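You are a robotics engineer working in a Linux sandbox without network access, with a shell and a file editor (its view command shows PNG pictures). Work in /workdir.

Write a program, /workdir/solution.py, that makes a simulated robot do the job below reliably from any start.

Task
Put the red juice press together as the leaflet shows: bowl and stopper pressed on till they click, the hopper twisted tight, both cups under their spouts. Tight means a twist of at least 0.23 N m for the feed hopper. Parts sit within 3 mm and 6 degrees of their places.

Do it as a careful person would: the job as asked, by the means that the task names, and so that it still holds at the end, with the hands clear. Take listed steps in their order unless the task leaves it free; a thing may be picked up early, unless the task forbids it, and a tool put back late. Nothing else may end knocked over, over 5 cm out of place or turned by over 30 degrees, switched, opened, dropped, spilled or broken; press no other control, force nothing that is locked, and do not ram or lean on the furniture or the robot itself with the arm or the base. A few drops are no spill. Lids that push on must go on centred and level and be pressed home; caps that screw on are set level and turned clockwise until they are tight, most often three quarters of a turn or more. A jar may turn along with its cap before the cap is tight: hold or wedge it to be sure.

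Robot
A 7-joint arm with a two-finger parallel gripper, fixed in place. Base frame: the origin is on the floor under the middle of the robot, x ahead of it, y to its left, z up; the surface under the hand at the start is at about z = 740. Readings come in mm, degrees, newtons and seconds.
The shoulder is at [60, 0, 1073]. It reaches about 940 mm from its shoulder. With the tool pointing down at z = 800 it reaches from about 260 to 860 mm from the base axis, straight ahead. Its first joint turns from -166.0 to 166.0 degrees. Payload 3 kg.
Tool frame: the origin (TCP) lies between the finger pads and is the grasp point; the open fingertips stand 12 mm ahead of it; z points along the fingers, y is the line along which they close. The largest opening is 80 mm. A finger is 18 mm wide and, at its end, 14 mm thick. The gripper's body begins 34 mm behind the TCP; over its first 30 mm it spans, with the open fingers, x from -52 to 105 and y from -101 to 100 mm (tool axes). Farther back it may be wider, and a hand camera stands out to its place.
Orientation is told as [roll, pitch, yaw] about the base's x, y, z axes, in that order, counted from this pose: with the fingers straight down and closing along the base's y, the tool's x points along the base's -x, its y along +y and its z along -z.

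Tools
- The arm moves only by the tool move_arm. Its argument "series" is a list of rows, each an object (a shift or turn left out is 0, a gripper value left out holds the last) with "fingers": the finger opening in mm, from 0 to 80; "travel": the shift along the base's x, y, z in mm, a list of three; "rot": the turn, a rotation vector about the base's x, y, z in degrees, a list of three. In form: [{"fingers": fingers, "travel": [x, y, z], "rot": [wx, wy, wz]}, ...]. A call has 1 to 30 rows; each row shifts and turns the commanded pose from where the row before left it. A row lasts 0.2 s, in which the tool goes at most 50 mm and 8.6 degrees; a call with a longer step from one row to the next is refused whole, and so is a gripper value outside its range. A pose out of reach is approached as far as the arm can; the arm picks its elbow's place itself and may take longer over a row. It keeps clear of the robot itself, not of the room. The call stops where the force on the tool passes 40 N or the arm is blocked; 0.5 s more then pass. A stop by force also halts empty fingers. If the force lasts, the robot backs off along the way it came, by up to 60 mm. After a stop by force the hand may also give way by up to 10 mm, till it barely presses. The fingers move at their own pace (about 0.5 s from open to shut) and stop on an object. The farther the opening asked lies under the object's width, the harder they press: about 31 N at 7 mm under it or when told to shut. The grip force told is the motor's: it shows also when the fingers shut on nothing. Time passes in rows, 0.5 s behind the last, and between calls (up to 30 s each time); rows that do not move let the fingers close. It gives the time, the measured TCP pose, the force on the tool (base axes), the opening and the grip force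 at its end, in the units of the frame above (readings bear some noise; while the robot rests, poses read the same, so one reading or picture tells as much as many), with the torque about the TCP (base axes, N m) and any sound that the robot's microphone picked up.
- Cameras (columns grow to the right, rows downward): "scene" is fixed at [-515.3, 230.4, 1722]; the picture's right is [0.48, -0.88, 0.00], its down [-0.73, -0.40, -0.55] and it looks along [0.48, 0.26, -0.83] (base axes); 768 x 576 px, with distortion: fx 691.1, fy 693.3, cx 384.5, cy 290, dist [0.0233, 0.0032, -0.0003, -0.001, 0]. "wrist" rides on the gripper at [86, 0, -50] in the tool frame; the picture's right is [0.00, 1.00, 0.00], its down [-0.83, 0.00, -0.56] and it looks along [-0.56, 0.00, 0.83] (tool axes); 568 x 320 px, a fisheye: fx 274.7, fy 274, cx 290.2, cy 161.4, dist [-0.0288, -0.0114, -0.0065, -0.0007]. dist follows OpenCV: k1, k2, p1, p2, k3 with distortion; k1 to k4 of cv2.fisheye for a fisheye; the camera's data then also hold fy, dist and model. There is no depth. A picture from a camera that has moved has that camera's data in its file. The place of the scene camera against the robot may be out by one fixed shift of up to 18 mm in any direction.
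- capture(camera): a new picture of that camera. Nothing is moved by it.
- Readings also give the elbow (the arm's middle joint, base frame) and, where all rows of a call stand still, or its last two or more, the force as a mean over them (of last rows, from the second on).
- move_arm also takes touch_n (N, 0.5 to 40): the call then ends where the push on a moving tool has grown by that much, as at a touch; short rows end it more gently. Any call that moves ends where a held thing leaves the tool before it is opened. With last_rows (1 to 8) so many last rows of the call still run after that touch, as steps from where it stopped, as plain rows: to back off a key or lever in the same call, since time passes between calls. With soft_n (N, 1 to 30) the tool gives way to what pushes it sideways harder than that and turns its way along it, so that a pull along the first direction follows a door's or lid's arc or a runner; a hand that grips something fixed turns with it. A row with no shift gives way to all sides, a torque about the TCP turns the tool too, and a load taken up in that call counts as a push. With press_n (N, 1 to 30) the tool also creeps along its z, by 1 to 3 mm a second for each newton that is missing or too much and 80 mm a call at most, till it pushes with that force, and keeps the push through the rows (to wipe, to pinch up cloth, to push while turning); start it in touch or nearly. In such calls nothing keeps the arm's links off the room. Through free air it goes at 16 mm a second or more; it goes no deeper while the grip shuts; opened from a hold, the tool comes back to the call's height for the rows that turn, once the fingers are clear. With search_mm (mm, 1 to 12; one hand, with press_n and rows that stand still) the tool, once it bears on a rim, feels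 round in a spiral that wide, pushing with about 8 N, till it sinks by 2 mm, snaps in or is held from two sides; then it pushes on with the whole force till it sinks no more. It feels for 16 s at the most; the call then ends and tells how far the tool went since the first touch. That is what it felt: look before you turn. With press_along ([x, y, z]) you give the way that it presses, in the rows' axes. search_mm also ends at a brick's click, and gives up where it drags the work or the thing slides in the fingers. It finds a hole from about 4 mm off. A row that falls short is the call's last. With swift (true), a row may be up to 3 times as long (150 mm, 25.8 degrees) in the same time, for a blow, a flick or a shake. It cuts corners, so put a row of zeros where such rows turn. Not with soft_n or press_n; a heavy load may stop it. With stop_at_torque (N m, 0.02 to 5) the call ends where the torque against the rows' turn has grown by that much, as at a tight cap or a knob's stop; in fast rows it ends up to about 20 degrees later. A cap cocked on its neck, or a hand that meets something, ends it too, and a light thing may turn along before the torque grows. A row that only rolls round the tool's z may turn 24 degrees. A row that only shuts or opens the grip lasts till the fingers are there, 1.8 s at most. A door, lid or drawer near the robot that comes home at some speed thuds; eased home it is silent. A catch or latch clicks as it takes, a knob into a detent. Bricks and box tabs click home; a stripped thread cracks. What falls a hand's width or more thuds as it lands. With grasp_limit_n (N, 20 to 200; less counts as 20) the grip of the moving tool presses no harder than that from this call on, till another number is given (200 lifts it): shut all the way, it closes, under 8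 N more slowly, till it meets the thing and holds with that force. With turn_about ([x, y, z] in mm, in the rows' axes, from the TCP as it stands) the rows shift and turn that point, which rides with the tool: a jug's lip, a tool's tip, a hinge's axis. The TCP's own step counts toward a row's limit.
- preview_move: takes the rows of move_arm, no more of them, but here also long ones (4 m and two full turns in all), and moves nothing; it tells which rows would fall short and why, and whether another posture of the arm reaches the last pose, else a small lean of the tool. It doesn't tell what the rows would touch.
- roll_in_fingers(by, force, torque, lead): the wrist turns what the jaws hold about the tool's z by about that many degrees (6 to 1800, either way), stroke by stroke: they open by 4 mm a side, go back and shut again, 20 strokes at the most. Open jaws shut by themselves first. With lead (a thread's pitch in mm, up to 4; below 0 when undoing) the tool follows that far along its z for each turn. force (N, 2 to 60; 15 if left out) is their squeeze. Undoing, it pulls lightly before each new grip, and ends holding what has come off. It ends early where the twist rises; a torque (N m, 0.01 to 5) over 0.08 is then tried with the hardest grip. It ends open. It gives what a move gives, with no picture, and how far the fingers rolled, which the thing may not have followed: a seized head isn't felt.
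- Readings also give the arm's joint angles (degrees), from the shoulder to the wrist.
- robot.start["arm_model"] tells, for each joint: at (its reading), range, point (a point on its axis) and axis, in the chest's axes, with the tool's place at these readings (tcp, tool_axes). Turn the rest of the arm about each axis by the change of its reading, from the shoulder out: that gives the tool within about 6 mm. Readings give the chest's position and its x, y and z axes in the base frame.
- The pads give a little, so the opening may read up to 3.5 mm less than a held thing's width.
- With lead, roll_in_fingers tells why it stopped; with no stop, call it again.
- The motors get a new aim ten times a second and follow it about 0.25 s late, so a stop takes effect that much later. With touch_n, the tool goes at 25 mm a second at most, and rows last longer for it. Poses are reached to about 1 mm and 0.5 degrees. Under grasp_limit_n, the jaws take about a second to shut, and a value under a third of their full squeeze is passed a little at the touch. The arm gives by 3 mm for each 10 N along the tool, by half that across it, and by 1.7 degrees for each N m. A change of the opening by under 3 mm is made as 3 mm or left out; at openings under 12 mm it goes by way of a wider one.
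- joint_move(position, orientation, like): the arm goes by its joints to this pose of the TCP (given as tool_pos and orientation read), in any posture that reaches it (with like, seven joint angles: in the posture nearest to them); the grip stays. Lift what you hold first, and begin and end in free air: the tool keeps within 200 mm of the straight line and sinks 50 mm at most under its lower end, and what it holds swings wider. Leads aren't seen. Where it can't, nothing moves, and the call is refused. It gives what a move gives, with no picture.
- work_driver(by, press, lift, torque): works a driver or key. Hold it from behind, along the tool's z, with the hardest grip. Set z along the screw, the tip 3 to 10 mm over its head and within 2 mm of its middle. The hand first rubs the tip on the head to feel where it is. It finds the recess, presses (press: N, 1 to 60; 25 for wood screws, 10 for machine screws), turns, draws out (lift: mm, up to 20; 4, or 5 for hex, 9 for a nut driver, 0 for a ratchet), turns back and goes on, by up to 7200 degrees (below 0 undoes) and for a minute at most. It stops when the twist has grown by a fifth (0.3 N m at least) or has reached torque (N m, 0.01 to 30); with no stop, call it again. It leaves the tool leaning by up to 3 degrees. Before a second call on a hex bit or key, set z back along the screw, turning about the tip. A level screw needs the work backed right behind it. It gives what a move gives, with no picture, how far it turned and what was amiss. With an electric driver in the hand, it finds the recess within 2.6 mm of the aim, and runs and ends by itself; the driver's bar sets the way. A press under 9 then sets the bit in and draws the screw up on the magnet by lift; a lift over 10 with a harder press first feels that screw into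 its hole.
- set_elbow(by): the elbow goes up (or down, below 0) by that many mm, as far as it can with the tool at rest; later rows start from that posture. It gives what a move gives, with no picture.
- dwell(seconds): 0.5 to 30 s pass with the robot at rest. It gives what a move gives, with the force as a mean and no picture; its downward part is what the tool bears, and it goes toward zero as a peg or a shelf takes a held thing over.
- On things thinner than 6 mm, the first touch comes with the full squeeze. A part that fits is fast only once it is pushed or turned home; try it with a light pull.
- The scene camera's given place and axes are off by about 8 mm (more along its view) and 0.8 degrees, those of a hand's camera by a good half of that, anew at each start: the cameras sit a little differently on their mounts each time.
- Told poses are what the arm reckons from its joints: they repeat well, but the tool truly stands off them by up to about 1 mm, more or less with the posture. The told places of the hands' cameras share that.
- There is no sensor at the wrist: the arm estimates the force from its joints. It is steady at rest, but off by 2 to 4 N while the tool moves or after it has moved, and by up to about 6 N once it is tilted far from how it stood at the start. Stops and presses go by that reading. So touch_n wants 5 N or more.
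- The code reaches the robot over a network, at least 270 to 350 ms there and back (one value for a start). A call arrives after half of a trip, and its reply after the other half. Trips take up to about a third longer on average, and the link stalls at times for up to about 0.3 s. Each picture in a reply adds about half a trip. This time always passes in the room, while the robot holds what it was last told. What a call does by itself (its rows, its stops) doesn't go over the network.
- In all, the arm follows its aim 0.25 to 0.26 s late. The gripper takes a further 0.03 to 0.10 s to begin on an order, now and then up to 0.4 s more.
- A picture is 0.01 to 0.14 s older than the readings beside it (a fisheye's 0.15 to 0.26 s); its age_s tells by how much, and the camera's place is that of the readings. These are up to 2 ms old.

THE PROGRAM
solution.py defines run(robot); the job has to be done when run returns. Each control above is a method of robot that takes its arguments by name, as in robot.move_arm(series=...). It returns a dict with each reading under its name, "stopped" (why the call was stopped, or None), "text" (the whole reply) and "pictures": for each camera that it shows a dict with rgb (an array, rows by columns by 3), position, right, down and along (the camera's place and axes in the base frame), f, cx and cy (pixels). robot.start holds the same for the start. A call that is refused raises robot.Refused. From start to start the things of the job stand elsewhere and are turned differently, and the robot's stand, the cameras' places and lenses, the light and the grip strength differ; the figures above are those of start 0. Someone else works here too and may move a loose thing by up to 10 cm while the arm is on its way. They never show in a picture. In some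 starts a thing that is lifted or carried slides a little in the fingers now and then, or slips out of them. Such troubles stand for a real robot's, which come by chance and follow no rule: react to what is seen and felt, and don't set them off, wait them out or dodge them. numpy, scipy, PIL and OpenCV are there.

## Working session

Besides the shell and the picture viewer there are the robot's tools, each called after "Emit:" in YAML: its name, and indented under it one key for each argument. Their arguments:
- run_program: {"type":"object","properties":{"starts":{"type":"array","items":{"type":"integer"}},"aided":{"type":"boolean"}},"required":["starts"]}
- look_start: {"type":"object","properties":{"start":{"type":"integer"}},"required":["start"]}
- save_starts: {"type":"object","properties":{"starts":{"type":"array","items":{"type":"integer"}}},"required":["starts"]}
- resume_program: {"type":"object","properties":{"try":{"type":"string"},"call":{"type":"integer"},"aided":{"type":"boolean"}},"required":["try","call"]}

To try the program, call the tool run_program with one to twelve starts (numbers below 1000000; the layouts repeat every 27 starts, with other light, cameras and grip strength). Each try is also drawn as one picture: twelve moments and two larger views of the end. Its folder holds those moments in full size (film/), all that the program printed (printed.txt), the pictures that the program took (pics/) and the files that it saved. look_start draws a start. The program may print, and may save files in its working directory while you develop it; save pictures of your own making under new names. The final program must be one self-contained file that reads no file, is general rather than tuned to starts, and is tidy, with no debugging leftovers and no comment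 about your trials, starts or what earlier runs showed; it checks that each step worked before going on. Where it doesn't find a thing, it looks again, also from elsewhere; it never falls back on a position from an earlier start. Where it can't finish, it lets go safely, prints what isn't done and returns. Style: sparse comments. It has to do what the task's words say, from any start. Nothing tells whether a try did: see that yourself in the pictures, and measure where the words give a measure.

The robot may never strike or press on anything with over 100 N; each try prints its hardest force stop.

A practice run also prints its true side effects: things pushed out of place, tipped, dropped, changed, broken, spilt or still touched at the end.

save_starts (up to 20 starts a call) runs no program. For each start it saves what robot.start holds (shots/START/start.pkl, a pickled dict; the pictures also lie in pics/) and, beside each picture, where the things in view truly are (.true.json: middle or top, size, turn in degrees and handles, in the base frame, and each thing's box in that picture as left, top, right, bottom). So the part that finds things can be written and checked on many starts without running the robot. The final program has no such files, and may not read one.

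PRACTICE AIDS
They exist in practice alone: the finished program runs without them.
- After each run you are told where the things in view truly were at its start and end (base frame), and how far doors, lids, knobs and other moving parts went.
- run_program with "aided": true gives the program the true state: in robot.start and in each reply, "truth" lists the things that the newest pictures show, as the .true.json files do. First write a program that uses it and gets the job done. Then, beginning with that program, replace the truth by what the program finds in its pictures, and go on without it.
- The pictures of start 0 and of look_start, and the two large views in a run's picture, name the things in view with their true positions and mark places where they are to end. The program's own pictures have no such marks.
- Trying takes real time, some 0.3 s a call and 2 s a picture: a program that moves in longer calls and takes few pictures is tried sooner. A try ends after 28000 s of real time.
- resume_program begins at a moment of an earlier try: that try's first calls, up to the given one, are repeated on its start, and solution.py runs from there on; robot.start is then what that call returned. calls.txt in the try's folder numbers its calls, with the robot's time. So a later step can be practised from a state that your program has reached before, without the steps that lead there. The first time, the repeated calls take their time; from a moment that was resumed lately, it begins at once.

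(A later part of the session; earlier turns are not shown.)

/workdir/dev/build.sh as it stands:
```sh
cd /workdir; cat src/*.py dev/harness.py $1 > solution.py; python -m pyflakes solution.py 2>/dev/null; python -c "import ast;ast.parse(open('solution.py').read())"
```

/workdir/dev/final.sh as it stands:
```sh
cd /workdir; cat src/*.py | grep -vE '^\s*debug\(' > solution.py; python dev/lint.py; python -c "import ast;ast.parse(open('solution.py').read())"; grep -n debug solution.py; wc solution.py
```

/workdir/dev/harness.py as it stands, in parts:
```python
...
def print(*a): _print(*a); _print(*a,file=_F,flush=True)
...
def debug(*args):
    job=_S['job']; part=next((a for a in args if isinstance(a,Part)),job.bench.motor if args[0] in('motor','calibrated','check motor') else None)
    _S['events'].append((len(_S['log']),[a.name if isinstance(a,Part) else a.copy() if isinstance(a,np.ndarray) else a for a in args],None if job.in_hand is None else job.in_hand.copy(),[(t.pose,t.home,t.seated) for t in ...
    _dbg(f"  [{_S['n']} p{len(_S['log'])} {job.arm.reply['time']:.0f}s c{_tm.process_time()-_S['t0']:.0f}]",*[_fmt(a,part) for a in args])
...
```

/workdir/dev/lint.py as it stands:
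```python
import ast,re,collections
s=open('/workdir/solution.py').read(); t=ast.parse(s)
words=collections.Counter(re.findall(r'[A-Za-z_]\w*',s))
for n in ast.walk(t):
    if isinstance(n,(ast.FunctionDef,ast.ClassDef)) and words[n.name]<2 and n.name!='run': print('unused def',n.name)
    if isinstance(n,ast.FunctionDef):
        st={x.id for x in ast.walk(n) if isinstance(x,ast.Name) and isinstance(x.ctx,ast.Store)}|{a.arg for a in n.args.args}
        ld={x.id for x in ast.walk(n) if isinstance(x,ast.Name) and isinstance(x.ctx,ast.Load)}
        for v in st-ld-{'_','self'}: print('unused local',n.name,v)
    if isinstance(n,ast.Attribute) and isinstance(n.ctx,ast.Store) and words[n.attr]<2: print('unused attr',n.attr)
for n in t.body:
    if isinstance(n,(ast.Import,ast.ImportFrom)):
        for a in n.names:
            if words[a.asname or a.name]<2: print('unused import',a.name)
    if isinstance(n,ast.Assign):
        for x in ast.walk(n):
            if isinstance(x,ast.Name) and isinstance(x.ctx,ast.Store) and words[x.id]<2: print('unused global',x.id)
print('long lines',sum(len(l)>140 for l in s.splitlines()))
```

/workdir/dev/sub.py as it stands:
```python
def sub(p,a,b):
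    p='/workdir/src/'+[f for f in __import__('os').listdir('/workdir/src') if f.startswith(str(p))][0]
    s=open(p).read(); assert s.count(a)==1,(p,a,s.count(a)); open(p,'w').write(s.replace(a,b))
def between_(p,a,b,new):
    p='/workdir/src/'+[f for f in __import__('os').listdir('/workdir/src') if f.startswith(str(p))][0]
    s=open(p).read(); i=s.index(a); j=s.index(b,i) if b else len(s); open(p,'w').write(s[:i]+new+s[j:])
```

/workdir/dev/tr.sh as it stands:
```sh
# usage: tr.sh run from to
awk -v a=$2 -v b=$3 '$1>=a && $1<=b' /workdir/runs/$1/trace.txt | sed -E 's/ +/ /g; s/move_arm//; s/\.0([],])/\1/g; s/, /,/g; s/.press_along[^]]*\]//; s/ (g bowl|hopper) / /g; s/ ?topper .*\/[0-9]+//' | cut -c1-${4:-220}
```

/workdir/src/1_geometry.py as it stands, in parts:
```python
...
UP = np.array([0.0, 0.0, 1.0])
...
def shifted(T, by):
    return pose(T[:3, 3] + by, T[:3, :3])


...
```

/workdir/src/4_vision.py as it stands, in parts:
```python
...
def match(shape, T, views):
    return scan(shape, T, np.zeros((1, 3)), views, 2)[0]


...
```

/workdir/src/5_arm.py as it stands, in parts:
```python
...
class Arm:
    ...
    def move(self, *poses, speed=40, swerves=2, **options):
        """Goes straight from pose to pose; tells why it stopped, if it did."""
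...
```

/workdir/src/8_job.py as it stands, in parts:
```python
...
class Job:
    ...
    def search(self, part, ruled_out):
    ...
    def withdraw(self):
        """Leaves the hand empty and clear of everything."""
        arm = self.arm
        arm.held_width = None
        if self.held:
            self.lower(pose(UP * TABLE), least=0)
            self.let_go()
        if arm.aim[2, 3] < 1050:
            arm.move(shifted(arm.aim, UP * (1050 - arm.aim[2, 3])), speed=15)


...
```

View /workdir/runs/068_start305/film.png

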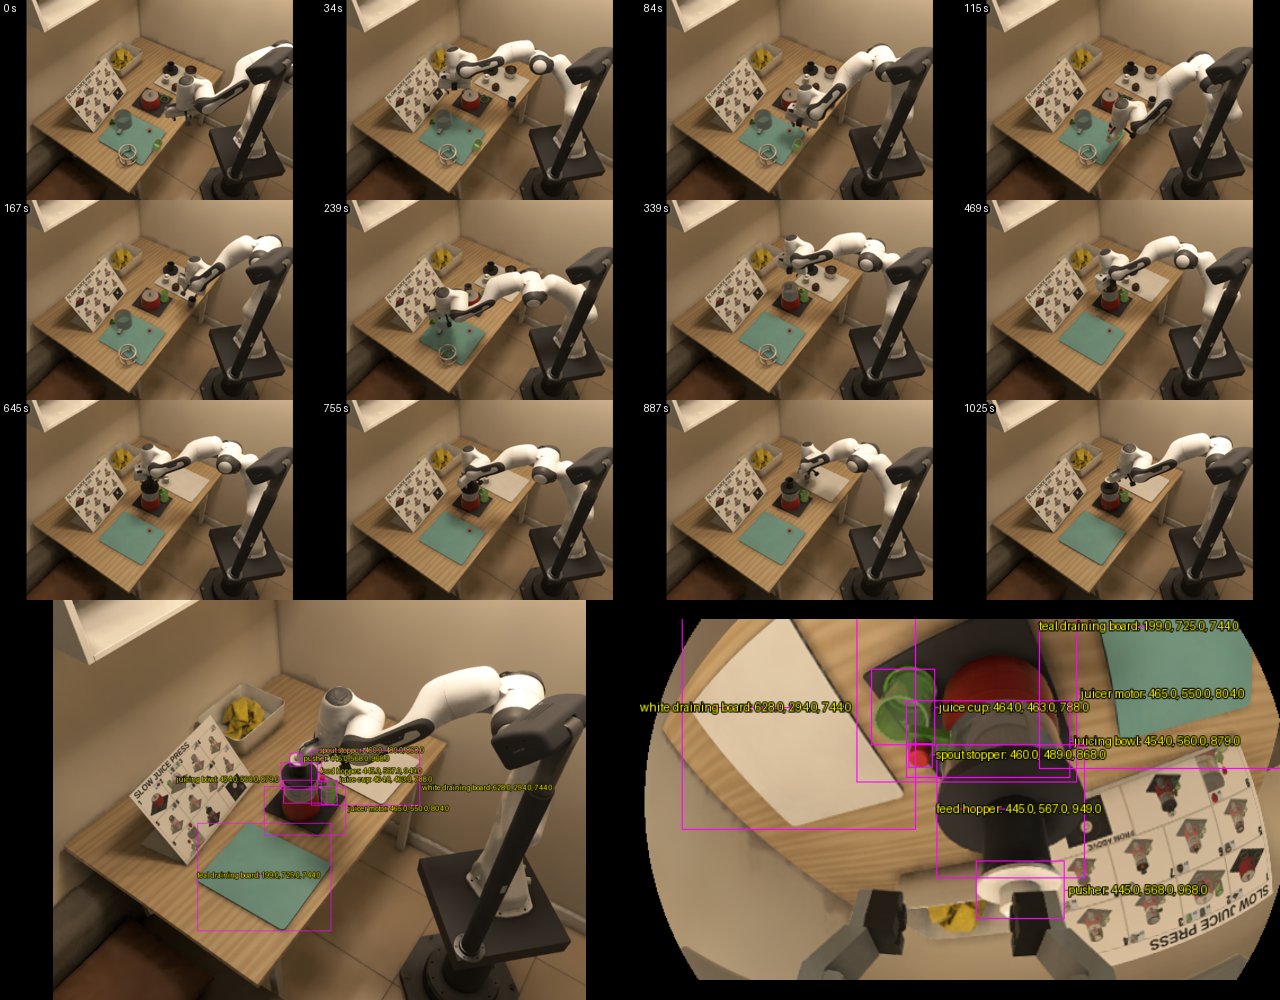

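```bash
cd /workdir; ls runs/068_start305/pics/*.png | tail -16 | head -12 > /tmp/l; python - <<'E'
import cv2,numpy as np
f=open('/tmp/l').read().split()
ims=[cv2.imread(x)[::-1,::-1] for x in f[:9]]
cv2.imwrite('dev/a.png',np.vstack([np.hstack(ims[i:i+3]) for i in (0,3,6)]))
E
```

```text
(no output)
```

View /workdir/dev/a.png

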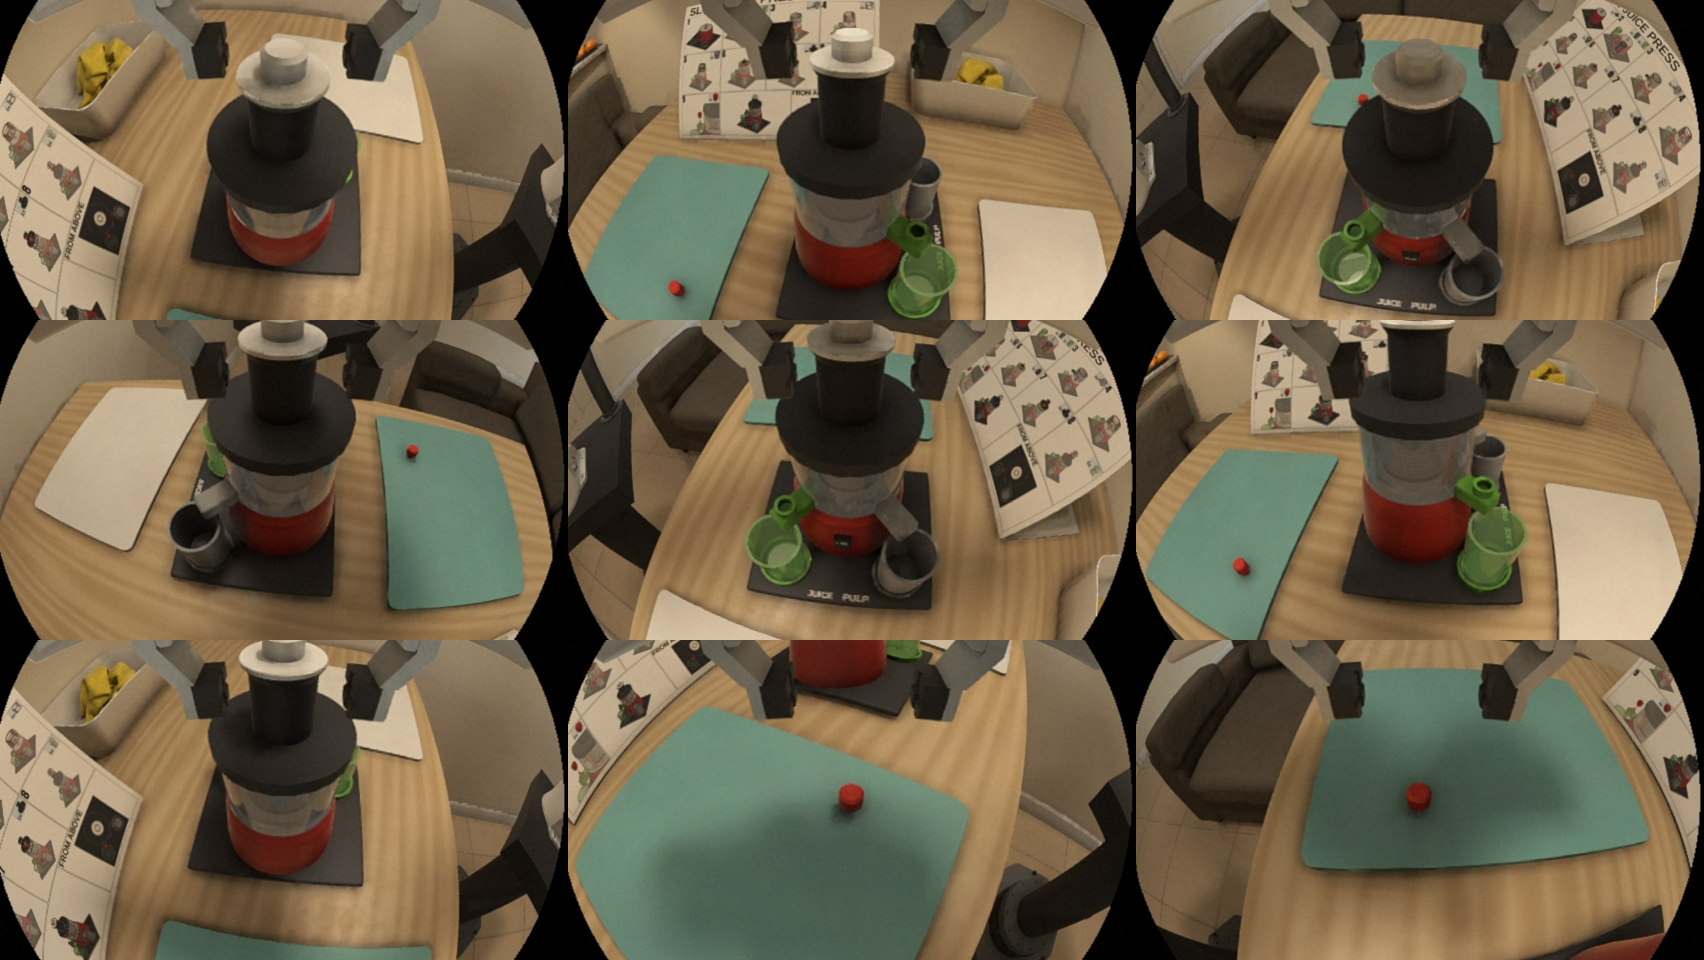

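```bash
cd /workdir; python - <<'E'
exec(open('/workdir/dev/sub.py').read())
sub(8,"""        if arm.aim[2, 3] < 1050:
            arm.move(shifted(arm.aim, UP * (1050 - arm.aim[2, 3])), speed=15)
""","""        arm.move(shifted(arm.aim, UP * max(1160 - arm.aim[2, 3], 0)), speed=15)
""")
E
sh dev/build.sh
```

```text
(no output)
```

Emit:
run_program:
  starts: [304,305,306,153,154,155,156,157,158]
  aided: true

```text
start 304: the program ran to its end; ended at 931 s after 477 calls; force stops 0; side effects: none; picture: runs/069_start304/film.png
truly, at the start (base frame, mm): juicer motor middle [35.0, 555.0, 804.0], turned -7.0 degrees; juice cup middle [-264.0, 353.0, 784.0], turned -86.0 degrees; pulp cup middle [371.0, 363.0, 784.0], turned -33.0 degrees; wiper cage middle [-380.0, 421.0, 782.0], turned 57.0 degrees; strainer basket middle [506.0, 457.0, 782.0], turned -2.0 degrees; auger middle [380.0, 447.0, 784.0], turned -94.0 degrees; pusher middle [253.0, 572.0, 788.0], turned -80.0 degrees; juicing bowl middle [-345.0, 628.0, 789.0], turned 19.0 degrees; feed hopper middle [473.0, 630.0, 785.0], turned 119.0 degrees; spout stopper middle [-178.0, 457.0, 759.0], turned -66.0 degrees; teal draining board middle [-275.0, 515.0, 744.0], turned 1.0 degrees
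truly, at the end (base frame, mm): juicer motor middle [35.0, 555.0, 804.0], turned -7.0 degrees; juice cup middle [-39.0, 509.0, 788.0], turned 13.0 degrees; pulp cup middle [96.0, 493.0, 788.0], turned 148.0 degrees; pusher middle [37.0, 582.0, 968.0], turned -113.0 degrees; juicing bowl middle [36.0, 570.0, 879.0], turned -6.0 degrees; feed hopper middle [38.0, 582.0, 949.0], turned 132.0 degrees; spout stopper middle [-20.0, 526.0, 868.0], turned 95.0 degrees
The juice press is assembled.

start 305: the program ran to its end; ended at 1947 s after 1110 calls; force stops 0; side effects: jc juice on the floor; picture: runs/069_start305/film.png
truly, at the start (base frame, mm): juicer motor middle [465.0, 550.0, 804.0], turned 50.0 degrees; juice cup middle [81.0, 583.0, 781.0], turned -29.0 degrees; pulp cup middle [384.0, 284.0, 780.0], turned 52.0 degrees; wiper cage middle [48.0, 764.0, 782.0], turned 159.0 degrees; strainer basket middle [672.0, 217.0, 785.0], turned -135.0 degrees; auger middle [555.0, 361.0, 784.0], turned 172.0 degrees; pusher middle [638.0, 414.0, 788.0], turned -46.0 degrees; juicing bowl middle [303.0, 779.0, 789.0], turned -156.0 degrees; feed hopper middle [763.0, 356.0, 785.0], turned 91.0 degrees; spout stopper middle [214.0, 609.0, 759.0], turned 55.0 degrees; teal draining board middle [199.0, 725.0, 744.0], turned -42.0 degrees
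truly, at the end (base frame, mm): juicer motor middle [465.0, 550.0, 804.0], turned 50.0 degrees; juice cup middle [117.0, 250.0, 36.0], turned 118.0 degrees; pulp cup middle [384.0, 284.0, 780.0], turned 52.0 degrees; wiper cage middle [48.0, 764.0, 782.0], turned 159.0 degrees; strainer basket middle [672.0, 217.0, 785.0], turned -135.0 degrees; auger middle [555.0, 361.0, 784.0], turned 172.0 degrees; pusher middle [638.0, 414.0, 788.0], turned -46.0 degrees; juicing bowl middle [303.0, 779.0, 789.0], turned -156.0 degrees; feed hopper middle [763.0, 356.0, 785.0], turned 91.0 degrees; spout stopper middle [214.0, 609.0, 759.0], turned 55.0 degrees
juice cup: it slipped out of the fingers
juice cup: it was not found
juice cup: it was not found
juice cup: it was not found
juice cup: it was not found
juice cup: it was not found
juice cup: it was not found
juice cup: it was not found
juice cup: it was not found
juice cup: it was not found
juice cup: it was not found
juice cup: it was not found
juice cup: it was not found
juice cup: it was not found
juice cup: it was not found
juice cup: it was not found
Not done: juice cup, pulp cup, bowl, wiper cage, strainer, auger, hopper, pusher, stopper

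start 306: the program ran to its end; ended at 788 s after 449 calls; force stops 0; side effects: none; picture: runs/069_start306/film.png
truly, at the start (base frame, mm): juicer motor middle [359.0, 587.0, 804.0], turned -40.0 degrees; juice cup middle [30.0, 595.0, 784.0], turned 111.0 degrees; pulp cup middle [347.0, 361.0, 784.0], turned -25.0 degrees; wiper cage middle [16.0, 756.0, 782.0], turned 83.0 degrees; strainer basket middle [538.0, 188.0, 785.0], turned 6.0 degrees; auger middle [448.0, 407.0, 784.0], turned -152.0 degrees; pusher middle [522.0, 468.0, 788.0], turned -3.0 degrees; juicing bowl middle [174.0, 844.0, 789.0], turned -66.0 degrees; feed hopper middle [718.0, 425.0, 783.0], turned 49.0 degrees; spout stopper middle [194.0, 693.0, 759.0], turned -81.0 degrees; white draining board middle [538.0, 343.0, 744.0], turned -53.0 degrees
truly, at the end (base frame, mm): juicer motor middle [359.0, 587.0, 804.0], turned -40.0 degrees; juice cup middle [271.0, 589.0, 788.0], turned -32.0 degrees; pulp cup middle [375.0, 502.0, 788.0], turned 148.0 degrees; pusher middle [376.0, 608.0, 968.0], turned -41.0 degrees; juicing bowl middle [369.0, 599.0, 879.0], turned -40.0 degrees; feed hopper middle [376.0, 608.0, 949.0], turned 94.0 degrees; spout stopper middle [297.0, 594.0, 868.0], turned -149.0 degrees
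The juice press is assembled.

start 153: the program ran to its end; ended at 1281 s after 742 calls; force stops 2, the hardest at 40 N; side effects: none; picture: runs/069_start153/film.png
truly, at the start (base frame, mm): juicer motor middle [404.0, 503.0, 804.0], turned 24.0 degrees; juice cup middle [58.0, 625.0, 784.0], turned 69.0 degrees; pulp cup middle [538.0, 160.0, 782.0], turned 78.0 degrees; wiper cage middle [64.0, 784.0, 782.0], turned 150.0 degrees; strainer basket middle [685.0, 277.0, 785.0], turned 169.0 degrees; auger middle [610.0, 361.0, 784.0], turned -131.0 degrees; pusher middle [670.0, 434.0, 788.0], turned -101.0 degrees; juicing bowl middle [286.0, 769.0, 789.0], turned 147.0 degrees; feed hopper middle [818.0, 348.0, 785.0], turned -50.0 degrees; spout stopper middle [157.0, 737.0, 759.0], turned -97.0 degrees; white draining board middle [671.0, 286.0, 744.0], turned -44.0 degrees
truly, at the end (base frame, mm): juicer motor middle [404.0, 503.0, 804.0], turned 24.0 degrees; juice cup middle [365.0, 425.0, 788.0], turned -27.0 degrees; pulp cup middle [489.0, 481.0, 788.0], turned 10.0 degrees; pusher middle [394.0, 528.0, 968.0], turned -131.0 degrees; juicing bowl middle [398.0, 517.0, 879.0], turned 25.0 degrees; feed hopper middle [393.0, 528.0, 949.0], turned 145.0 degrees; spout stopper middle [372.0, 450.0, 868.0], turned -129.0 degrees
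The juice press is assembled.

start 154: the program ran to its end; ended at 2524 s after 1469 calls; force stops 0; side effects: jc juice on the floor; picture: runs/069_start154/film.png
truly, at the start (base frame, mm): juicer motor middle [426.0, 535.0, 804.0], turned -37.0 degrees; juice cup middle [69.0, 563.0, 784.0], turned 127.0 degrees; pulp cup middle [377.0, 235.0, 782.0], turned 7.0 degrees; wiper cage middle [4.0, 736.0, 781.0], turned -67.0 degrees; strainer basket middle [619.0, 185.0, 785.0], turned 121.0 degrees; auger middle [519.0, 347.0, 784.0], turned 88.0 degrees; pusher middle [622.0, 423.0, 788.0], turned 95.0 degrees; juicing bowl middle [257.0, 692.0, 789.0], turned 137.0 degrees; feed hopper middle [724.0, 278.0, 785.0], turned 44.0 degrees; spout stopper middle [170.0, 643.0, 759.0], turned -13.0 degrees; white draining board middle [587.0, 279.0, 744.0], turned -46.0 degrees
truly, at the end (base frame, mm): juicer motor middle [426.0, 535.0, 804.0], turned -37.0 degrees; pulp cup middle [377.0, 235.0, 782.0], turned 7.0 degrees; wiper cage middle [4.0, 736.0, 781.0], turned -67.0 degrees; strainer basket middle [619.0, 185.0, 785.0], turned 121.0 degrees; auger middle [519.0, 347.0, 784.0], turned 88.0 degrees; pusher middle [622.0, 423.0, 788.0], turned 95.0 degrees; juicing bowl middle [257.0, 692.0, 789.0], turned 137.0 degrees; feed hopper middle [724.0, 278.0, 785.0], turned 44.0 degrees; spout stopper middle [170.0, 643.0, 759.0], turned -13.0 degrees; juicer leaflet middle [454.0, 857.0, 873.0], turned -49.0 degrees
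juice cup: it slipped out of the fingers
juice cup: it was not found
juice cup: it was not found
juice cup: it was not found
juice cup: it was not found
juice cup: it was not found
juice cup: it was not found
juice cup: it was not found
juice cup: it was not found
juice cup: it was not found
juice cup: it was not found
juice cup: it was not found
juice cup: it was not found
juice cup: it was not found
juice cup: it was not found
juice cup: it was not found
Not done: juice cup, pulp cup, bowl, wiper cage, strainer, auger, hopper, pusher, stopper

start 155: the program ran to its end; ended at 824 s after 465 calls; force stops 0; side effects: none; picture: runs/069_start155/film.png
truly, at the start (base frame, mm): juicer motor middle [404.0, 505.0, 804.0], turned -40.0 degrees; juice cup middle [25.0, 590.0, 784.0], turned -123.0 degrees; pulp cup middle [362.0, 210.0, 784.0], turned -99.0 degrees; wiper cage middle [-39.0, 697.0, 780.0], turned -26.0 degrees; strainer basket middle [583.0, 79.0, 785.0], turned 19.0 degrees; auger middle [446.0, 281.0, 784.0], turned 100.0 degrees; pusher middle [551.0, 417.0, 788.0], turned 133.0 degrees; juicing bowl middle [212.0, 712.0, 789.0], turned 61.0 degrees; feed hopper middle [711.0, 205.0, 785.0], turned -121.0 degrees; spout stopper middle [156.0, 612.0, 759.0], turned 47.0 degrees
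truly, at the end (base frame, mm): juicer motor middle [404.0, 505.0, 804.0], turned -40.0 degrees; juice cup middle [317.0, 506.0, 788.0], turned 63.0 degrees; pulp cup middle [421.0, 420.0, 788.0], turned -170.0 degrees; pusher middle [421.0, 527.0, 968.0], turned 123.0 degrees; juicing bowl middle [414.0, 517.0, 879.0], turned -40.0 degrees; feed hopper middle [421.0, 526.0, 949.0], turned -117.0 degrees; spout stopper middle [343.0, 512.0, 868.0], turned -151.0 degrees
The juice press is assembled.

start 156: the program ran to its end; ended at 868 s after 470 calls; force stops 0; side effects: none; picture: runs/069_start156/film.png
truly, at the start (base frame, mm): juicer motor middle [442.0, 556.0, 804.0], turned 136.0 degrees; juice cup middle [48.0, 543.0, 781.0], turned -102.0 degrees; pulp cup middle [454.0, 180.0, 784.0], turned 130.0 degrees; wiper cage middle [146.0, 623.0, 782.0], turned -55.0 degrees; strainer basket middle [606.0, 163.0, 785.0], turned 14.0 degrees; auger middle [447.0, 302.0, 784.0], turned 7.0 degrees; pusher middle [565.0, 370.0, 788.0], turned -40.0 degrees; juicing bowl middle [218.0, 748.0, 789.0], turned -45.0 degrees; feed hopper middle [756.0, 268.0, 785.0], turned 166.0 degrees; spout stopper middle [275.0, 629.0, 759.0], turned 105.0 degrees; white draining board middle [581.0, 280.0, 744.0], turned -42.0 degrees
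truly, at the end (base frame, mm): juicer motor middle [442.0, 556.0, 804.0], turned 136.0 degrees; juice cup middle [530.0, 548.0, 788.0], turned -179.0 degrees; pulp cup middle [432.0, 643.0, 788.0], turned -180.0 degrees; pusher middle [423.0, 537.0, 968.0], turned -10.0 degrees; juicing bowl middle [431.0, 545.0, 879.0], turned 136.0 degrees; feed hopper middle [423.0, 537.0, 949.0], turned -35.0 degrees; spout stopper middle [502.0, 546.0, 868.0], turned -98.0 degrees
The juice press is assembled.

start 157: the program ran to its end; ended at 845 s after 457 calls; force stops 0; side effects: none; picture: runs/069_start157/film.png
truly, at the start (base frame, mm): juicer motor middle [349.0, 521.0, 804.0], turned -130.0 degrees; juice cup middle [38.0, 598.0, 784.0], turned -132.0 degrees; pulp cup middle [422.0, 291.0, 784.0], turned 178.0 degrees; wiper cage middle [52.0, 726.0, 782.0], turned -47.0 degrees; strainer basket middle [587.0, 162.0, 785.0], turned 78.0 degrees; auger middle [482.0, 352.0, 784.0], turned -49.0 degrees; pusher middle [545.0, 406.0, 788.0], turned 52.0 degrees; juicing bowl middle [200.0, 813.0, 789.0], turned -158.0 degrees; feed hopper middle [736.0, 335.0, 783.0], turned 93.0 degrees; spout stopper middle [-33.0, 805.0, 751.0], turned -178.0 degrees; white draining board middle [546.0, 309.0, 744.0], turned -49.0 degrees
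truly, at the end (base frame, mm): juicer motor middle [349.0, 521.0, 804.0], turned -130.0 degrees; juice cup middle [350.0, 609.0, 788.0], turned -87.0 degrees; pulp cup middle [263.0, 505.0, 788.0], turned -35.0 degrees; pusher middle [370.0, 503.0, 968.0], turned 39.0 degrees; juicing bowl middle [361.0, 511.0, 879.0], turned -130.0 degrees; feed hopper middle [370.0, 504.0, 949.0], turned 117.0 degrees; spout stopper middle [355.0, 583.0, 868.0], turned -62.0 degrees
The juice press is assembled.

start 158: the program ran to its end; ended at 800 s after 446 calls; force stops 0; side effects: none; picture: runs/069_start158/film.png
truly, at the start (base frame, mm): juicer motor middle [468.0, 485.0, 804.0], turned 54.0 degrees; juice cup middle [167.0, 439.0, 781.0], turned -178.0 degrees; pulp cup middle [522.0, 179.0, 784.0], turned -26.0 degrees; wiper cage middle [138.0, 749.0, 782.0], turned 90.0 degrees; strainer basket middle [657.0, 129.0, 785.0], turned 48.0 degrees; auger middle [491.0, 275.0, 784.0], turned 46.0 degrees; pusher middle [587.0, 240.0, 788.0], turned 25.0 degrees; juicing bowl middle [327.0, 677.0, 789.0], turned -142.0 degrees; feed hopper middle [807.0, 232.0, 783.0], turned -65.0 degrees; spout stopper middle [301.0, 554.0, 759.0], turned -40.0 degrees; white draining board middle [623.0, 235.0, 744.0], turned -43.0 degrees
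truly, at the end (base frame, mm): juicer motor middle [468.0, 485.0, 804.0], turned 54.0 degrees; juice cup middle [473.0, 397.0, 788.0], turned 16.0 degrees; pusher middle [446.0, 500.0, 968.0], turned -66.0 degrees; juicing bowl middle [456.0, 494.0, 879.0], turned 53.0 degrees; feed hopper middle [447.0, 501.0, 949.0], turned -4.0 degrees; spout stopper middle [465.0, 423.0, 868.0], turned 70.0 degrees
The juice press is assembled.
```

```bash
cd /workdir; for r in 069_start305 069_start154 063_start121; do echo == $r; grep -vE "survey|ELBOW|aim|leaflet|calib|\] motor" runs/$r/debug.txt | head -12 | cut -c1-200; n=$(grep SLIDE runs/$r/debug.txt | head -1 | awk '{print $4}'); sh dev/tr.sh $r $((n-5)) $((n+2)) 260 | sed -E 's/\[[0-9]+,-?[0-9]+,[0-9]+\] [-0-9.\/]*//g'; done
```

```text
== 069_start305
  [53 p18 91s c32] locate juice cup <[ 86.3 590.7 745.9] [ 11.7 -10.2   0.2] err[-1.   0.4 -0.4] tilt 16/16> 0.32
  [53 p18 91s c33] plan 49 0.00 10.00 <[ 77.7 580.8 793.1] [49.1  4.2 -3.6]> <[463.9 463.9 800.5] [-54.7   8.2   5.8]>
  [58 p19 105s c34] before grasp juice cup <[ 86.3 591.1 746. ] [ 11.7 -10.2   0.2] err[-1.   0.8 -0.3] tilt 16/16> 0.64 0.29 [-0.03  0.34  0.1 ]
  [58 p19 105s c34] grasp juice cup <[ 86.3 590.9 746. ] [ 11.7 -10.2   0.2] err[-1.   0.6 -0.3] tilt 16/16>
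  [62 p19 112s c34] gripped 55.00 [0.6 0.6 0.8]
  [63 p20 112s c34] as seen juice cup <[ 86.  590.7 745.7] [ 11.6 -10.    0.2] err[-1.2  0.6 -0.6] tilt 15/16> 0.41 [-0.76 -0.06  0.48]
    SLIDE juice cup 67 [104.5 -23.6 137.5] tilt 87 z 775.0
    HEARD thud 67
    STOP stopped in row 14: the held thing left the tool; the commanded pose is now the measured on 67
juice cup: it slipped out of the fingers
    HEARD thud, thud 68
    HEARD thud 69
62  {} [0 0 0] t112.5 [77,580.1,793.3] [0,-5.3,49.2] F [0.6,0.6,0.8] [0.09,0.19,-0.17] o 55.0 J [104,32,-14,122,10,23,34]   
64  {} [ 0. 0. 25.] t114.7 [77.6,579.8,818.4] [0,-5.2,49.2] F [1.4,0.2,-0.1] [0.07,0.37,-0.34] o 55.0 J [105,29,-15,123,9,25,35]   
66  {} [ 0. 0. 90.] t116.8 [77.6,579.7,908.4] [0,-5.3,49.2] F [1.6,1.1,-0.3] [-0.11,0.41,-0.15] o 54.6 J [107,18,-18,124,3,36,38]   
67  {} [ 386.2 -117.1 14.2] t120.2 [341.9,530.1,917] [5.3,5.2,-19.8] F [-0.9,0.8,0.4] [-0.15,0.08,-0.05] o 0.0 J [91,22,-31,118,26,41,63]   thud
68  {} [0 0 0] t121.6 [5.2,5.2,-19.9] F [-1.6,1,1.6] [-0.2,-0.01,-0.13] o 76.0 J [91,22,-31,118,26,41,63]   thud,thud
69 dwell {'seconds': 2} t124.5 [5.2,5.2,-19.9] F [-1.7,1,1.6] [-0.2,0,-0.12] o 76.0 J [91,22,-31,118,26,41,63]   thud
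== 069_start154
  [53 p18 93s c34] locate juice cup <[ 70.2 563.2 747.6] [ 0.  0. -0.] err[ 1.2  0.2 -0.4] tilt 0/0> 0.40
  [53 p18 93s c35] plan 49 0.00 10.00 <[ 70.2 563.2 796.6] [-162.7   -3.     9.5]> <[339.1 531.8 800.3] [-6.6 -1.2 -9.9]>
  [58 p19 104s c36] before grasp juice cup <[ 69.9 563.  747.4] [ 0.  0. -0.] err[ 0.9  0.  -0.6] tilt 0/0> 0.65 0.32 [-0.27 -0.14 -0.2 ]
  [58 p19 104s c36] grasp juice cup <[ 70.2 563.1 747.6] [ 0.  0. -0.] err[ 1.2  0.1 -0.4] tilt 0/0>
  [62 p19 111s c36] gripped 55.50 [-0.9 -0.8  2.5]
  [63 p20 111s c36] as seen juice cup <[ 69.7 562.6 747.9] [-0.   0.  -0.1] err[ 0.7 -0.4 -0.1] tilt 0/0> 0.46 [-0.97 -0.09 -1.11]
    SLIDE juice cup 67 [ 99.4 145.1 208.4] tilt 170 z 703.0
    HEARD thud 67
    STOP stopped in row 8: the held thing left the tool; the commanded pose is now the measured one 67
juice cup: it slipped out of the fingers
    HEARD thud, thud 68
  [81 p24 140s c44] search juice cup <[333.9 537.9 819.2] [-90.   -5.3  -6.3] err[  16.9 -118.4  756.5] tilt 172/88> 0.05
62  {} [0 0 0] t110.8 [69.8,562.7,795.9] [0,-10.1,-162.8] F [-0.9,-0.8,2.5] [0.2,-0.18,0.23] o 55.5 J [77,31,10,121,8,33,-118]   
64  {} [ 0. 0. 25.] t112.9 [70.2,563,821] [0,-10.1,-162.8] F [-2.1,-1.6,0.1] [0.19,-0.26,-0.01] o 55.5 J [77,28,10,122,8,35,-118]   
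66  {} [ 0. 0. 90.] t114.9 [69.7,563,911.7] [0,-10,-162.8] F [-1,-1.9,1.6] [0.21,-0.13,0.11] o 55.5 J [77,17,10,121,9,46,-117]   
67  {} [268.9 -31.3 10.7] t117.2 [148.3,566.6,913.6] [4.5,-1.3,137.3] F [-3,-2.2,3.4] [0.2,-0.15,0.14] o 0.0 J [80,18,0,119,5,46,-60]   thud
68  {} [0 0 0] t118.6 [148.3,566.7,913.7] [4.5,-1.3,137.3] F [-2.7,-2.4,3.5] [0.22,-0.1,0.16] o 75.8 J [80,18,0,119,5,46,-60]   thud,thud
69 dwell {'seconds': 2} t121.4 [148.3,566.7,913.7] [4.5,-1.3,137.3] F [-2.8,-2.4,3.5] [0.22,-0.11,0.16] o 75.8 J [80,18,0,119,5,46,-60]   
== 063_start121
  [53 p18 85s c25] locate juice cup <[181.6 551.3 746.1] [-0.  0. -0.] err[-0.4  0.3 -1.9] tilt 0/0> 0.31
  [53 p18 85s c27] plan 49 0.00 5.00 <[181.6 551.3 795.1] [-21.4   1.8   4.7]> <[366.3 552.8 798.7] [162.4  -1.5  -4.8]>
  [59 p19 100s c27] before grasp juice cup <[181.1 551.4 745.8] [-0.  0. -0.] err[-0.9  0.4 -2.2] tilt 0/0> 0.64 0.25 [-0.45  0.1  -0.29]
  [59 p19 100s c27] grasp juice cup <[181.3 551.3 745.8] [-0.  0. -0.] err[-0.7  0.3 -2.2] tilt 0/0>
  [63 p19 107s c27] gripped 55.20 [-0.2 -1.5 -1.5]
  [64 p20 107s c27] as seen juice cup <[181.9 551.6 745.7] [ 0.1 -0.   0.1] err[-0.1  0.6 -2.3] tilt 0/0> 0.45 [-0.69 -0.04  0.44]
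    SLIDE juice cup 67 [-46.7 -95.9 110.2] tilt 93 z 769.0
    STOP stopped in row 4: the held thing left the tool; the commanded pose is now the measured one 67
juice cup: it slipped out of the fingers
    HEARD thud 68
    HEARD thud 69
  [81 p24 130s c33] search juice cup <[357.8 547.5 818.6] [89.9  5.  -7. ] err[-553.8  353.7  756. ] tilt 171/88> 0.05
62  {} [0 0 0] t106.1 [181.3,551.4,795.3] [0.1,5,-21.3] F [-0.1,-1.3,-1.4] [0.11,0.16,-0.1] o 55.2 J [95,31,-17,122,28,29,77]   
63  {} [0 0 0] t107.1 [181.3,551.4,795.3] [0.1,5,-21.3] F [-0.2,-1.5,-1.5] [0.14,0.16,-0.09] o 55.2 J [95,31,-17,122,28,29,77]   
65  {} [ 0. 0. 25.] t109.2 [181.1,551,819.8] [0,5.1,-21.3] F [-1,-1.9,-2.2] [0.19,0.04,-0.19] o 56.1 J [96,28,-18,123,26,32,79]   
67  {} [ 0. 0. 90.] t111.3 [181.3,551.3,910] [0.2,5,-21.3] F [0.3,-1.4,-1.5] [0.16,0.16,-0.09] o 0.6 J [99,17,-22,124,17,41,86]   
68  {} [0 0 0] t112.7 [181,551.1,910] [0.2,5,-21.3] F [0.1,-1.6,-1.5] [0.2,0.15,-0.09] o 75.9 J [99,16,-22,124,17,41,86]   thud
69 dwell {'seconds': 2} t115.5 [181,551.1,910] [0.2,5,-21.3] F [0.1,-1.7,-1.4] [0.2,0.14,-0.09] o 75.9 J [99,16,-22,124,17,41,86]   thud
```

```bash
cd /workdir; cat > dev/slips.py <<'E'
import glob,re
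for f in sorted(glob.glob('runs/0[4-9]*/debug.txt')):
    L=open(f).read().split('\n'); d=f[:-10]
    try: T={int(l.split()[0]):l for l in open(d+'/trace.txt') if l.split()[0].isdigit()}
    except: continue
    last=None
    for i,l in enumerate(L):
        if ' gripped ' in l: last=int(l.split('[')[1].split()[0])
        if 'SLIDE' in l:
            m=re.match(r'\s*SLIDE (\D+) (\d+) \[(.*?)\] tilt (\d+) z (\S+)',l); n=int(m[2])
            out=any('left the tool' in x or 'slipped' in x for x in L[i+1:i+4])
            g=lambda k:(re.search(r' t([\d.]+) (\[.*?\])',T[k]) if k in T else None)
            a,b=g(last),g(n)
            if a and b:
                pa,pb=eval(a[2]),eval(b[2])
                print(d[5:],m[1],'OUT' if out else 'slide','dt %.1f'%(float(b[1])-float(a[1])),'dz %.0f'%(pb[2]-pa[2]),'dxy %.0f'%((pb[0]-pa[0])**2+(pb[1]-pa[1])**2)**.5,'tilt',m[4],'z',m[5], '' if out else m[3])
E
python dev/slips.py | grep OUT
```

```text
062_start124 juice cup OUT dt 6.5 dz 122 dxy 82 tilt 88 z 775.0 
063_start121 juice cup OUT dt 4.2 dz 115 dxy 0 tilt 93 z 769.0 
063_start130 auger OUT dt 6.0 dz 167 dxy 70 tilt 0 z 784.0 
063_start130 stopper OUT dt 4.4 dz 114 dxy 1 tilt 83 z 749.0 
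064_start134 pulp cup OUT dt 5.1 dz 106 dxy 1 tilt 0 z 784.0 
064_start143 pusher OUT dt 5.3 dz 115 dxy 1 tilt 80 z 774.0 
064_start143 pusher OUT dt 7.3 dz 185 dxy 99 tilt 81 z 781.0 
064_start143 pusher OUT dt 22.1 dz 262 dxy 552 tilt 134 z 791.0 
064_start143 pusher OUT dt 12.1 dz 214 dxy 402 tilt 85 z 778.0 
065_start135 pulp cup OUT dt 6.4 dz 118 dxy 110 tilt 0 z 784.0 
065_start136 pulp cup OUT dt 4.3 dz 114 dxy 1 tilt 0 z 784.0 
065_start136 pulp cup OUT dt 4.5 dz 115 dxy 0 tilt 0 z 784.0 
065_start141 pusher OUT dt 6.6 dz 226 dxy 121 tilt 51 z 779.0 
067_start146 auger OUT dt 5.8 dz 153 dxy 97 tilt 0 z 784.0 
067_start146 hopper OUT dt 4.2 dz 115 dxy 0 tilt 0 z 785.0 
067_start150 pulp cup OUT dt 6.9 dz 125 dxy 169 tilt 87 z 775.0 
067_start152 stopper OUT dt 13.8 dz 119 dxy 6 tilt 72 z 758.0 
067_start152 stopper OUT dt 8.4 dz 145 dxy 5 tilt 88 z 757.0 
069_start154 juice cup OUT dt 6.4 dz 118 dxy 79 tilt 170 z 703.0 
069_start305 juice cup OUT dt 7.7 dz 124 dxy 270 tilt 87 z 775.0 
```

```bash
cd /workdir; cat > dev/slips2.py <<'E'
import glob,re
for f in sorted(glob.glob('runs/06[2-9]*/debug.txt')+glob.glob('runs/0[7-9]*/debug.txt')):
    L=open(f).read().split('\n'); d=f[:-10]
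    try: T={int(l.split()[0]):l for l in open(d+'/trace.txt') if l.split()[0].isdigit()}
    except: continue
    for i,l in enumerate(L):
        if ' as seen ' in l:
            n=int(l.split('[')[1].split()[0]); name=l.split('as seen ')[1].split(' <')[0]
            rest=L[i+1:]; j=next((k for k,x in enumerate(rest) if ' inspect ' in x or 'slipped' in x or 'slides' in x or ' locate ' in x),None)
            if j is None: continue
            end=rest[j]; out='slipped' in end or 'slides' in end
            o=[]; 
            for k in range(n-1,n+9):
                if k in T:
                    o.append(float(re.search(r' o ([\d.]+)',T[k])[1]))
                    if 'touch_n' in T[k] or abs(o[-1]-o[0])>5: break
            sl=[x.strip()[:60] for x in rest[:j] if 'SLIDE' in x]
            if out or sl or max(abs(x-o[0]) for x in o)>0.25: print(d[5:],name,o,'OUT' if 'slipped' in end else 'REGRIP' if out else '',sl if not out else '')
E
python dev/slips2.py
```

```text
062_start120 juice cup [55.8, 55.8, 56.6, 56.6, 56.6]  ['SLIDE juice cup 68 [-1.3 -0.6  9.9] tilt 1 z 888.0']
062_start120 auger [13.3, 0.0] OUT 
062_start120 auger [13.7, 13.7, 13.7, 13.3, 13.3]  []
062_start123 stopper [16.8, 16.5, 16.5, 16.5, 16.5]  []
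062_start124 juice cup [56.1, 56.1, 56.1, 0.0] OUT 
062_start124 juice cup [56.4, 56.4, 56.4, 56.4, 56.1]  []
062_start126 bowl [76.0, 75.6, 75.6, 75.6, 75.6]  []
062_start127 bowl [76.2, 76.2, 76.2, 76.2, 76.2]  ['SLIDE bowl 149 [1.1 2.4 0.9] tilt 1 z 935.0']
062_start127 strainer [51.8, 51.8, 51.8, 51.8, 51.8]  ['SLIDE strainer 233 [ 2.2 -2.3 -0.9] tilt 0 z 1008.0']
063_start121 juice cup [55.2, 56.1, 0.6] OUT 
063_start124 pulp cup [55.5, 55.2, 55.2, 55.2, 55.2]  []
063_start124 bowl [76.6, 76.6, 76.3, 76.3, 76.3, 76.3]  []
063_start124 pusher [27.0, 27.0, 27.0, 26.7, 26.7]  []
063_start129 bowl [76.8, 76.2, 76.2, 76.2, 76.2, 76.2]  []
063_start130 juice cup [55.6, 56.7, 56.7, 56.7, 56.7]  []
063_start130 strainer [51.4, 51.4, 51.4, 51.4, 51.1]  []
063_start130 auger [13.6, 13.6, 13.6, 0.0] OUT 
063_start130 stopper [16.8, 16.8, 0.0] OUT 
064_start133 auger [13.4, 13.4, 13.4, 13.2, 13.2, 13.2, 13.2]  ['SLIDE auger 267 [-0.6 -0.1  2.5] tilt 7 z 985.0']
064_start134 pulp cup [55.8, 55.8, 0.0] OUT 
064_start134 auger [13.6, 13.6, 13.6, 13.3, 13.3]  ['SLIDE auger 308 [-0.   0.2 12.8] tilt 0 z 1022.0']
064_start142 juice cup [55.4, 55.4, 55.1, 55.1, 55.1, 55.1, 55.1]  []
064_start142 wiper cage [66.0, 66.0, 66.0, 66.0, 66.0, 66.0]  ['SLIDE wiper cage 193 [ 2.9  0.2 -0.5] tilt 9 z 964.0']
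064_start142 auger [13.6, 13.6, 13.6, 13.6, 13.6]  ['SLIDE auger 273 [-2.4  0.6 -0.3] tilt 0 z 981.0']
064_start142 stopper [17.0, 17.0, 17.0, 17.0, 17.0, 17.0]  ['SLIDE stopper 478 [-2.4 -1.2  0.6] tilt 1 z 1031.0']
064_start143 juice cup [54.8, 54.8, 56.0, 56.0, 56.0]  ['SLIDE juice cup 67 [-6.  -0.3 14.2] tilt 3 z 881.0']
064_start143 pusher [26.8, 26.8, 0.0] OUT 
064_start143 pusher [26.6, 26.6, 26.6, 0.0] OUT 
064_start143 pusher [26.7, 26.7, 26.7, 0.0] OUT 
065_start135 pulp cup [56.5, 56.5, 56.5, 0.0] OUT 
065_start136 pulp cup [55.7, 55.7, 0.0] OUT 
065_start136 pulp cup [54.9, 54.9, 0.0] OUT 
065_start141 pulp cup [56.3, 57.0, 57.0] REGRIP 
065_start141 strainer [51.8, 51.8, 51.8, 51.4, 51.4]  []
065_start141 pusher [26.9, 26.9, 26.9, 0.0] OUT 
065_start141 pusher [26.6, 26.6, 26.6, 26.6, 26.6]  ['SLIDE pusher 447 [-2.7  0.3  0.7] tilt 3 z 1180.0']
065_start141 stopper [16.4, 17.5, 16.4] REGRIP 
065_start144 juice cup [55.5, 55.5, 55.5, 55.5, 55.5]  ['SLIDE juice cup 68 [ 2.8  1.4 -0.3] tilt 0 z 911.0']
065_start145 wiper cage [66.7, 66.7, 66.4, 66.4, 66.7]  []
067_start135 pusher [26.7, 26.7, 26.7, 26.5, 26.5]  ['SLIDE pusher 478 [-0.8  0.7  2.8] tilt 0 z 1102.0']
067_start146 bowl [75.6, 75.6, 75.6, 76.0, 76.0, 75.6]  []
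067_start146 auger [13.6, 13.6, 13.6, 0.0] OUT 
067_start146 hopper [48.7, 48.7, 0.0] OUT 
067_start147 pusher [26.9, 26.9, 26.6, 26.6, 26.6, 26.6]  []
067_start150 pulp cup [56.1, 56.1, 56.1, 0.0] OUT 
067_start150 pulp cup [55.1, 55.1, 55.1, 54.8, 54.8]  []
067_start152 stopper [17.0, 17.0, 17.0, 17.0, 0.0] OUT 
067_start152 stopper [17.0, 17.0, 17.0, 0.0] OUT 
067_start152 stopper [17.0, 17.0, 17.0, 17.0, 17.0]  ['SLIDE stopper 835 [-0.   0.8  2.9] tilt 0 z 897.0']
069_start153 juice cup [55.8, 55.8, 55.8, 55.8, 55.5]  []
069_start154 juice cup [55.5, 55.5, 55.5, 0.0] OUT 
069_start155 juice cup [55.7, 55.7, 55.7, 55.7, 55.7]  ['SLIDE juice cup 69 [-2.4 -1.2 -0.6] tilt 0 z 911.0']
069_start157 pusher [26.6, 26.6, 26.6, 26.6, 26.6]  ['SLIDE pusher 381 [ 0.1 -0.5  2.5] tilt 0 z 1103.0']
069_start158 strainer [51.4, 51.4, 51.4, 51.4, 51.4]  ['SLIDE strainer 228 [ 1.5 -2.5  0.3] tilt 0 z 1007.0']
069_start158 stopper [16.8, 16.8, 16.8, 16.4, 16.4]  []
069_start304 juice cup [55.0, 55.0, 55.0, 54.7, 54.7]  []
069_start305 juice cup [55.0, 55.0, 54.6, 0.0] OUT 
```

```bash
cd /workdir && sh dev/final.sh && wc solution.py && ls runs | tail -5 && diff solution.py dev/final_v2.py
```

```text
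long lines 5
 1681 10356 87088 solution.py
 1681 10356 87088 solution.py
069_start157
069_start158
069_start304
069_start305
069_start306
1670c1670,1671
<         arm.move(shifted(arm.aim, UP * max(1160 - arm.aim[2, 3], 0)), speed=15)
---
>         if arm.aim[2, 3] < 1050:
>             arm.move(shifted(arm.aim, UP * (1050 - arm.aim[2, 3])), speed=15)
```

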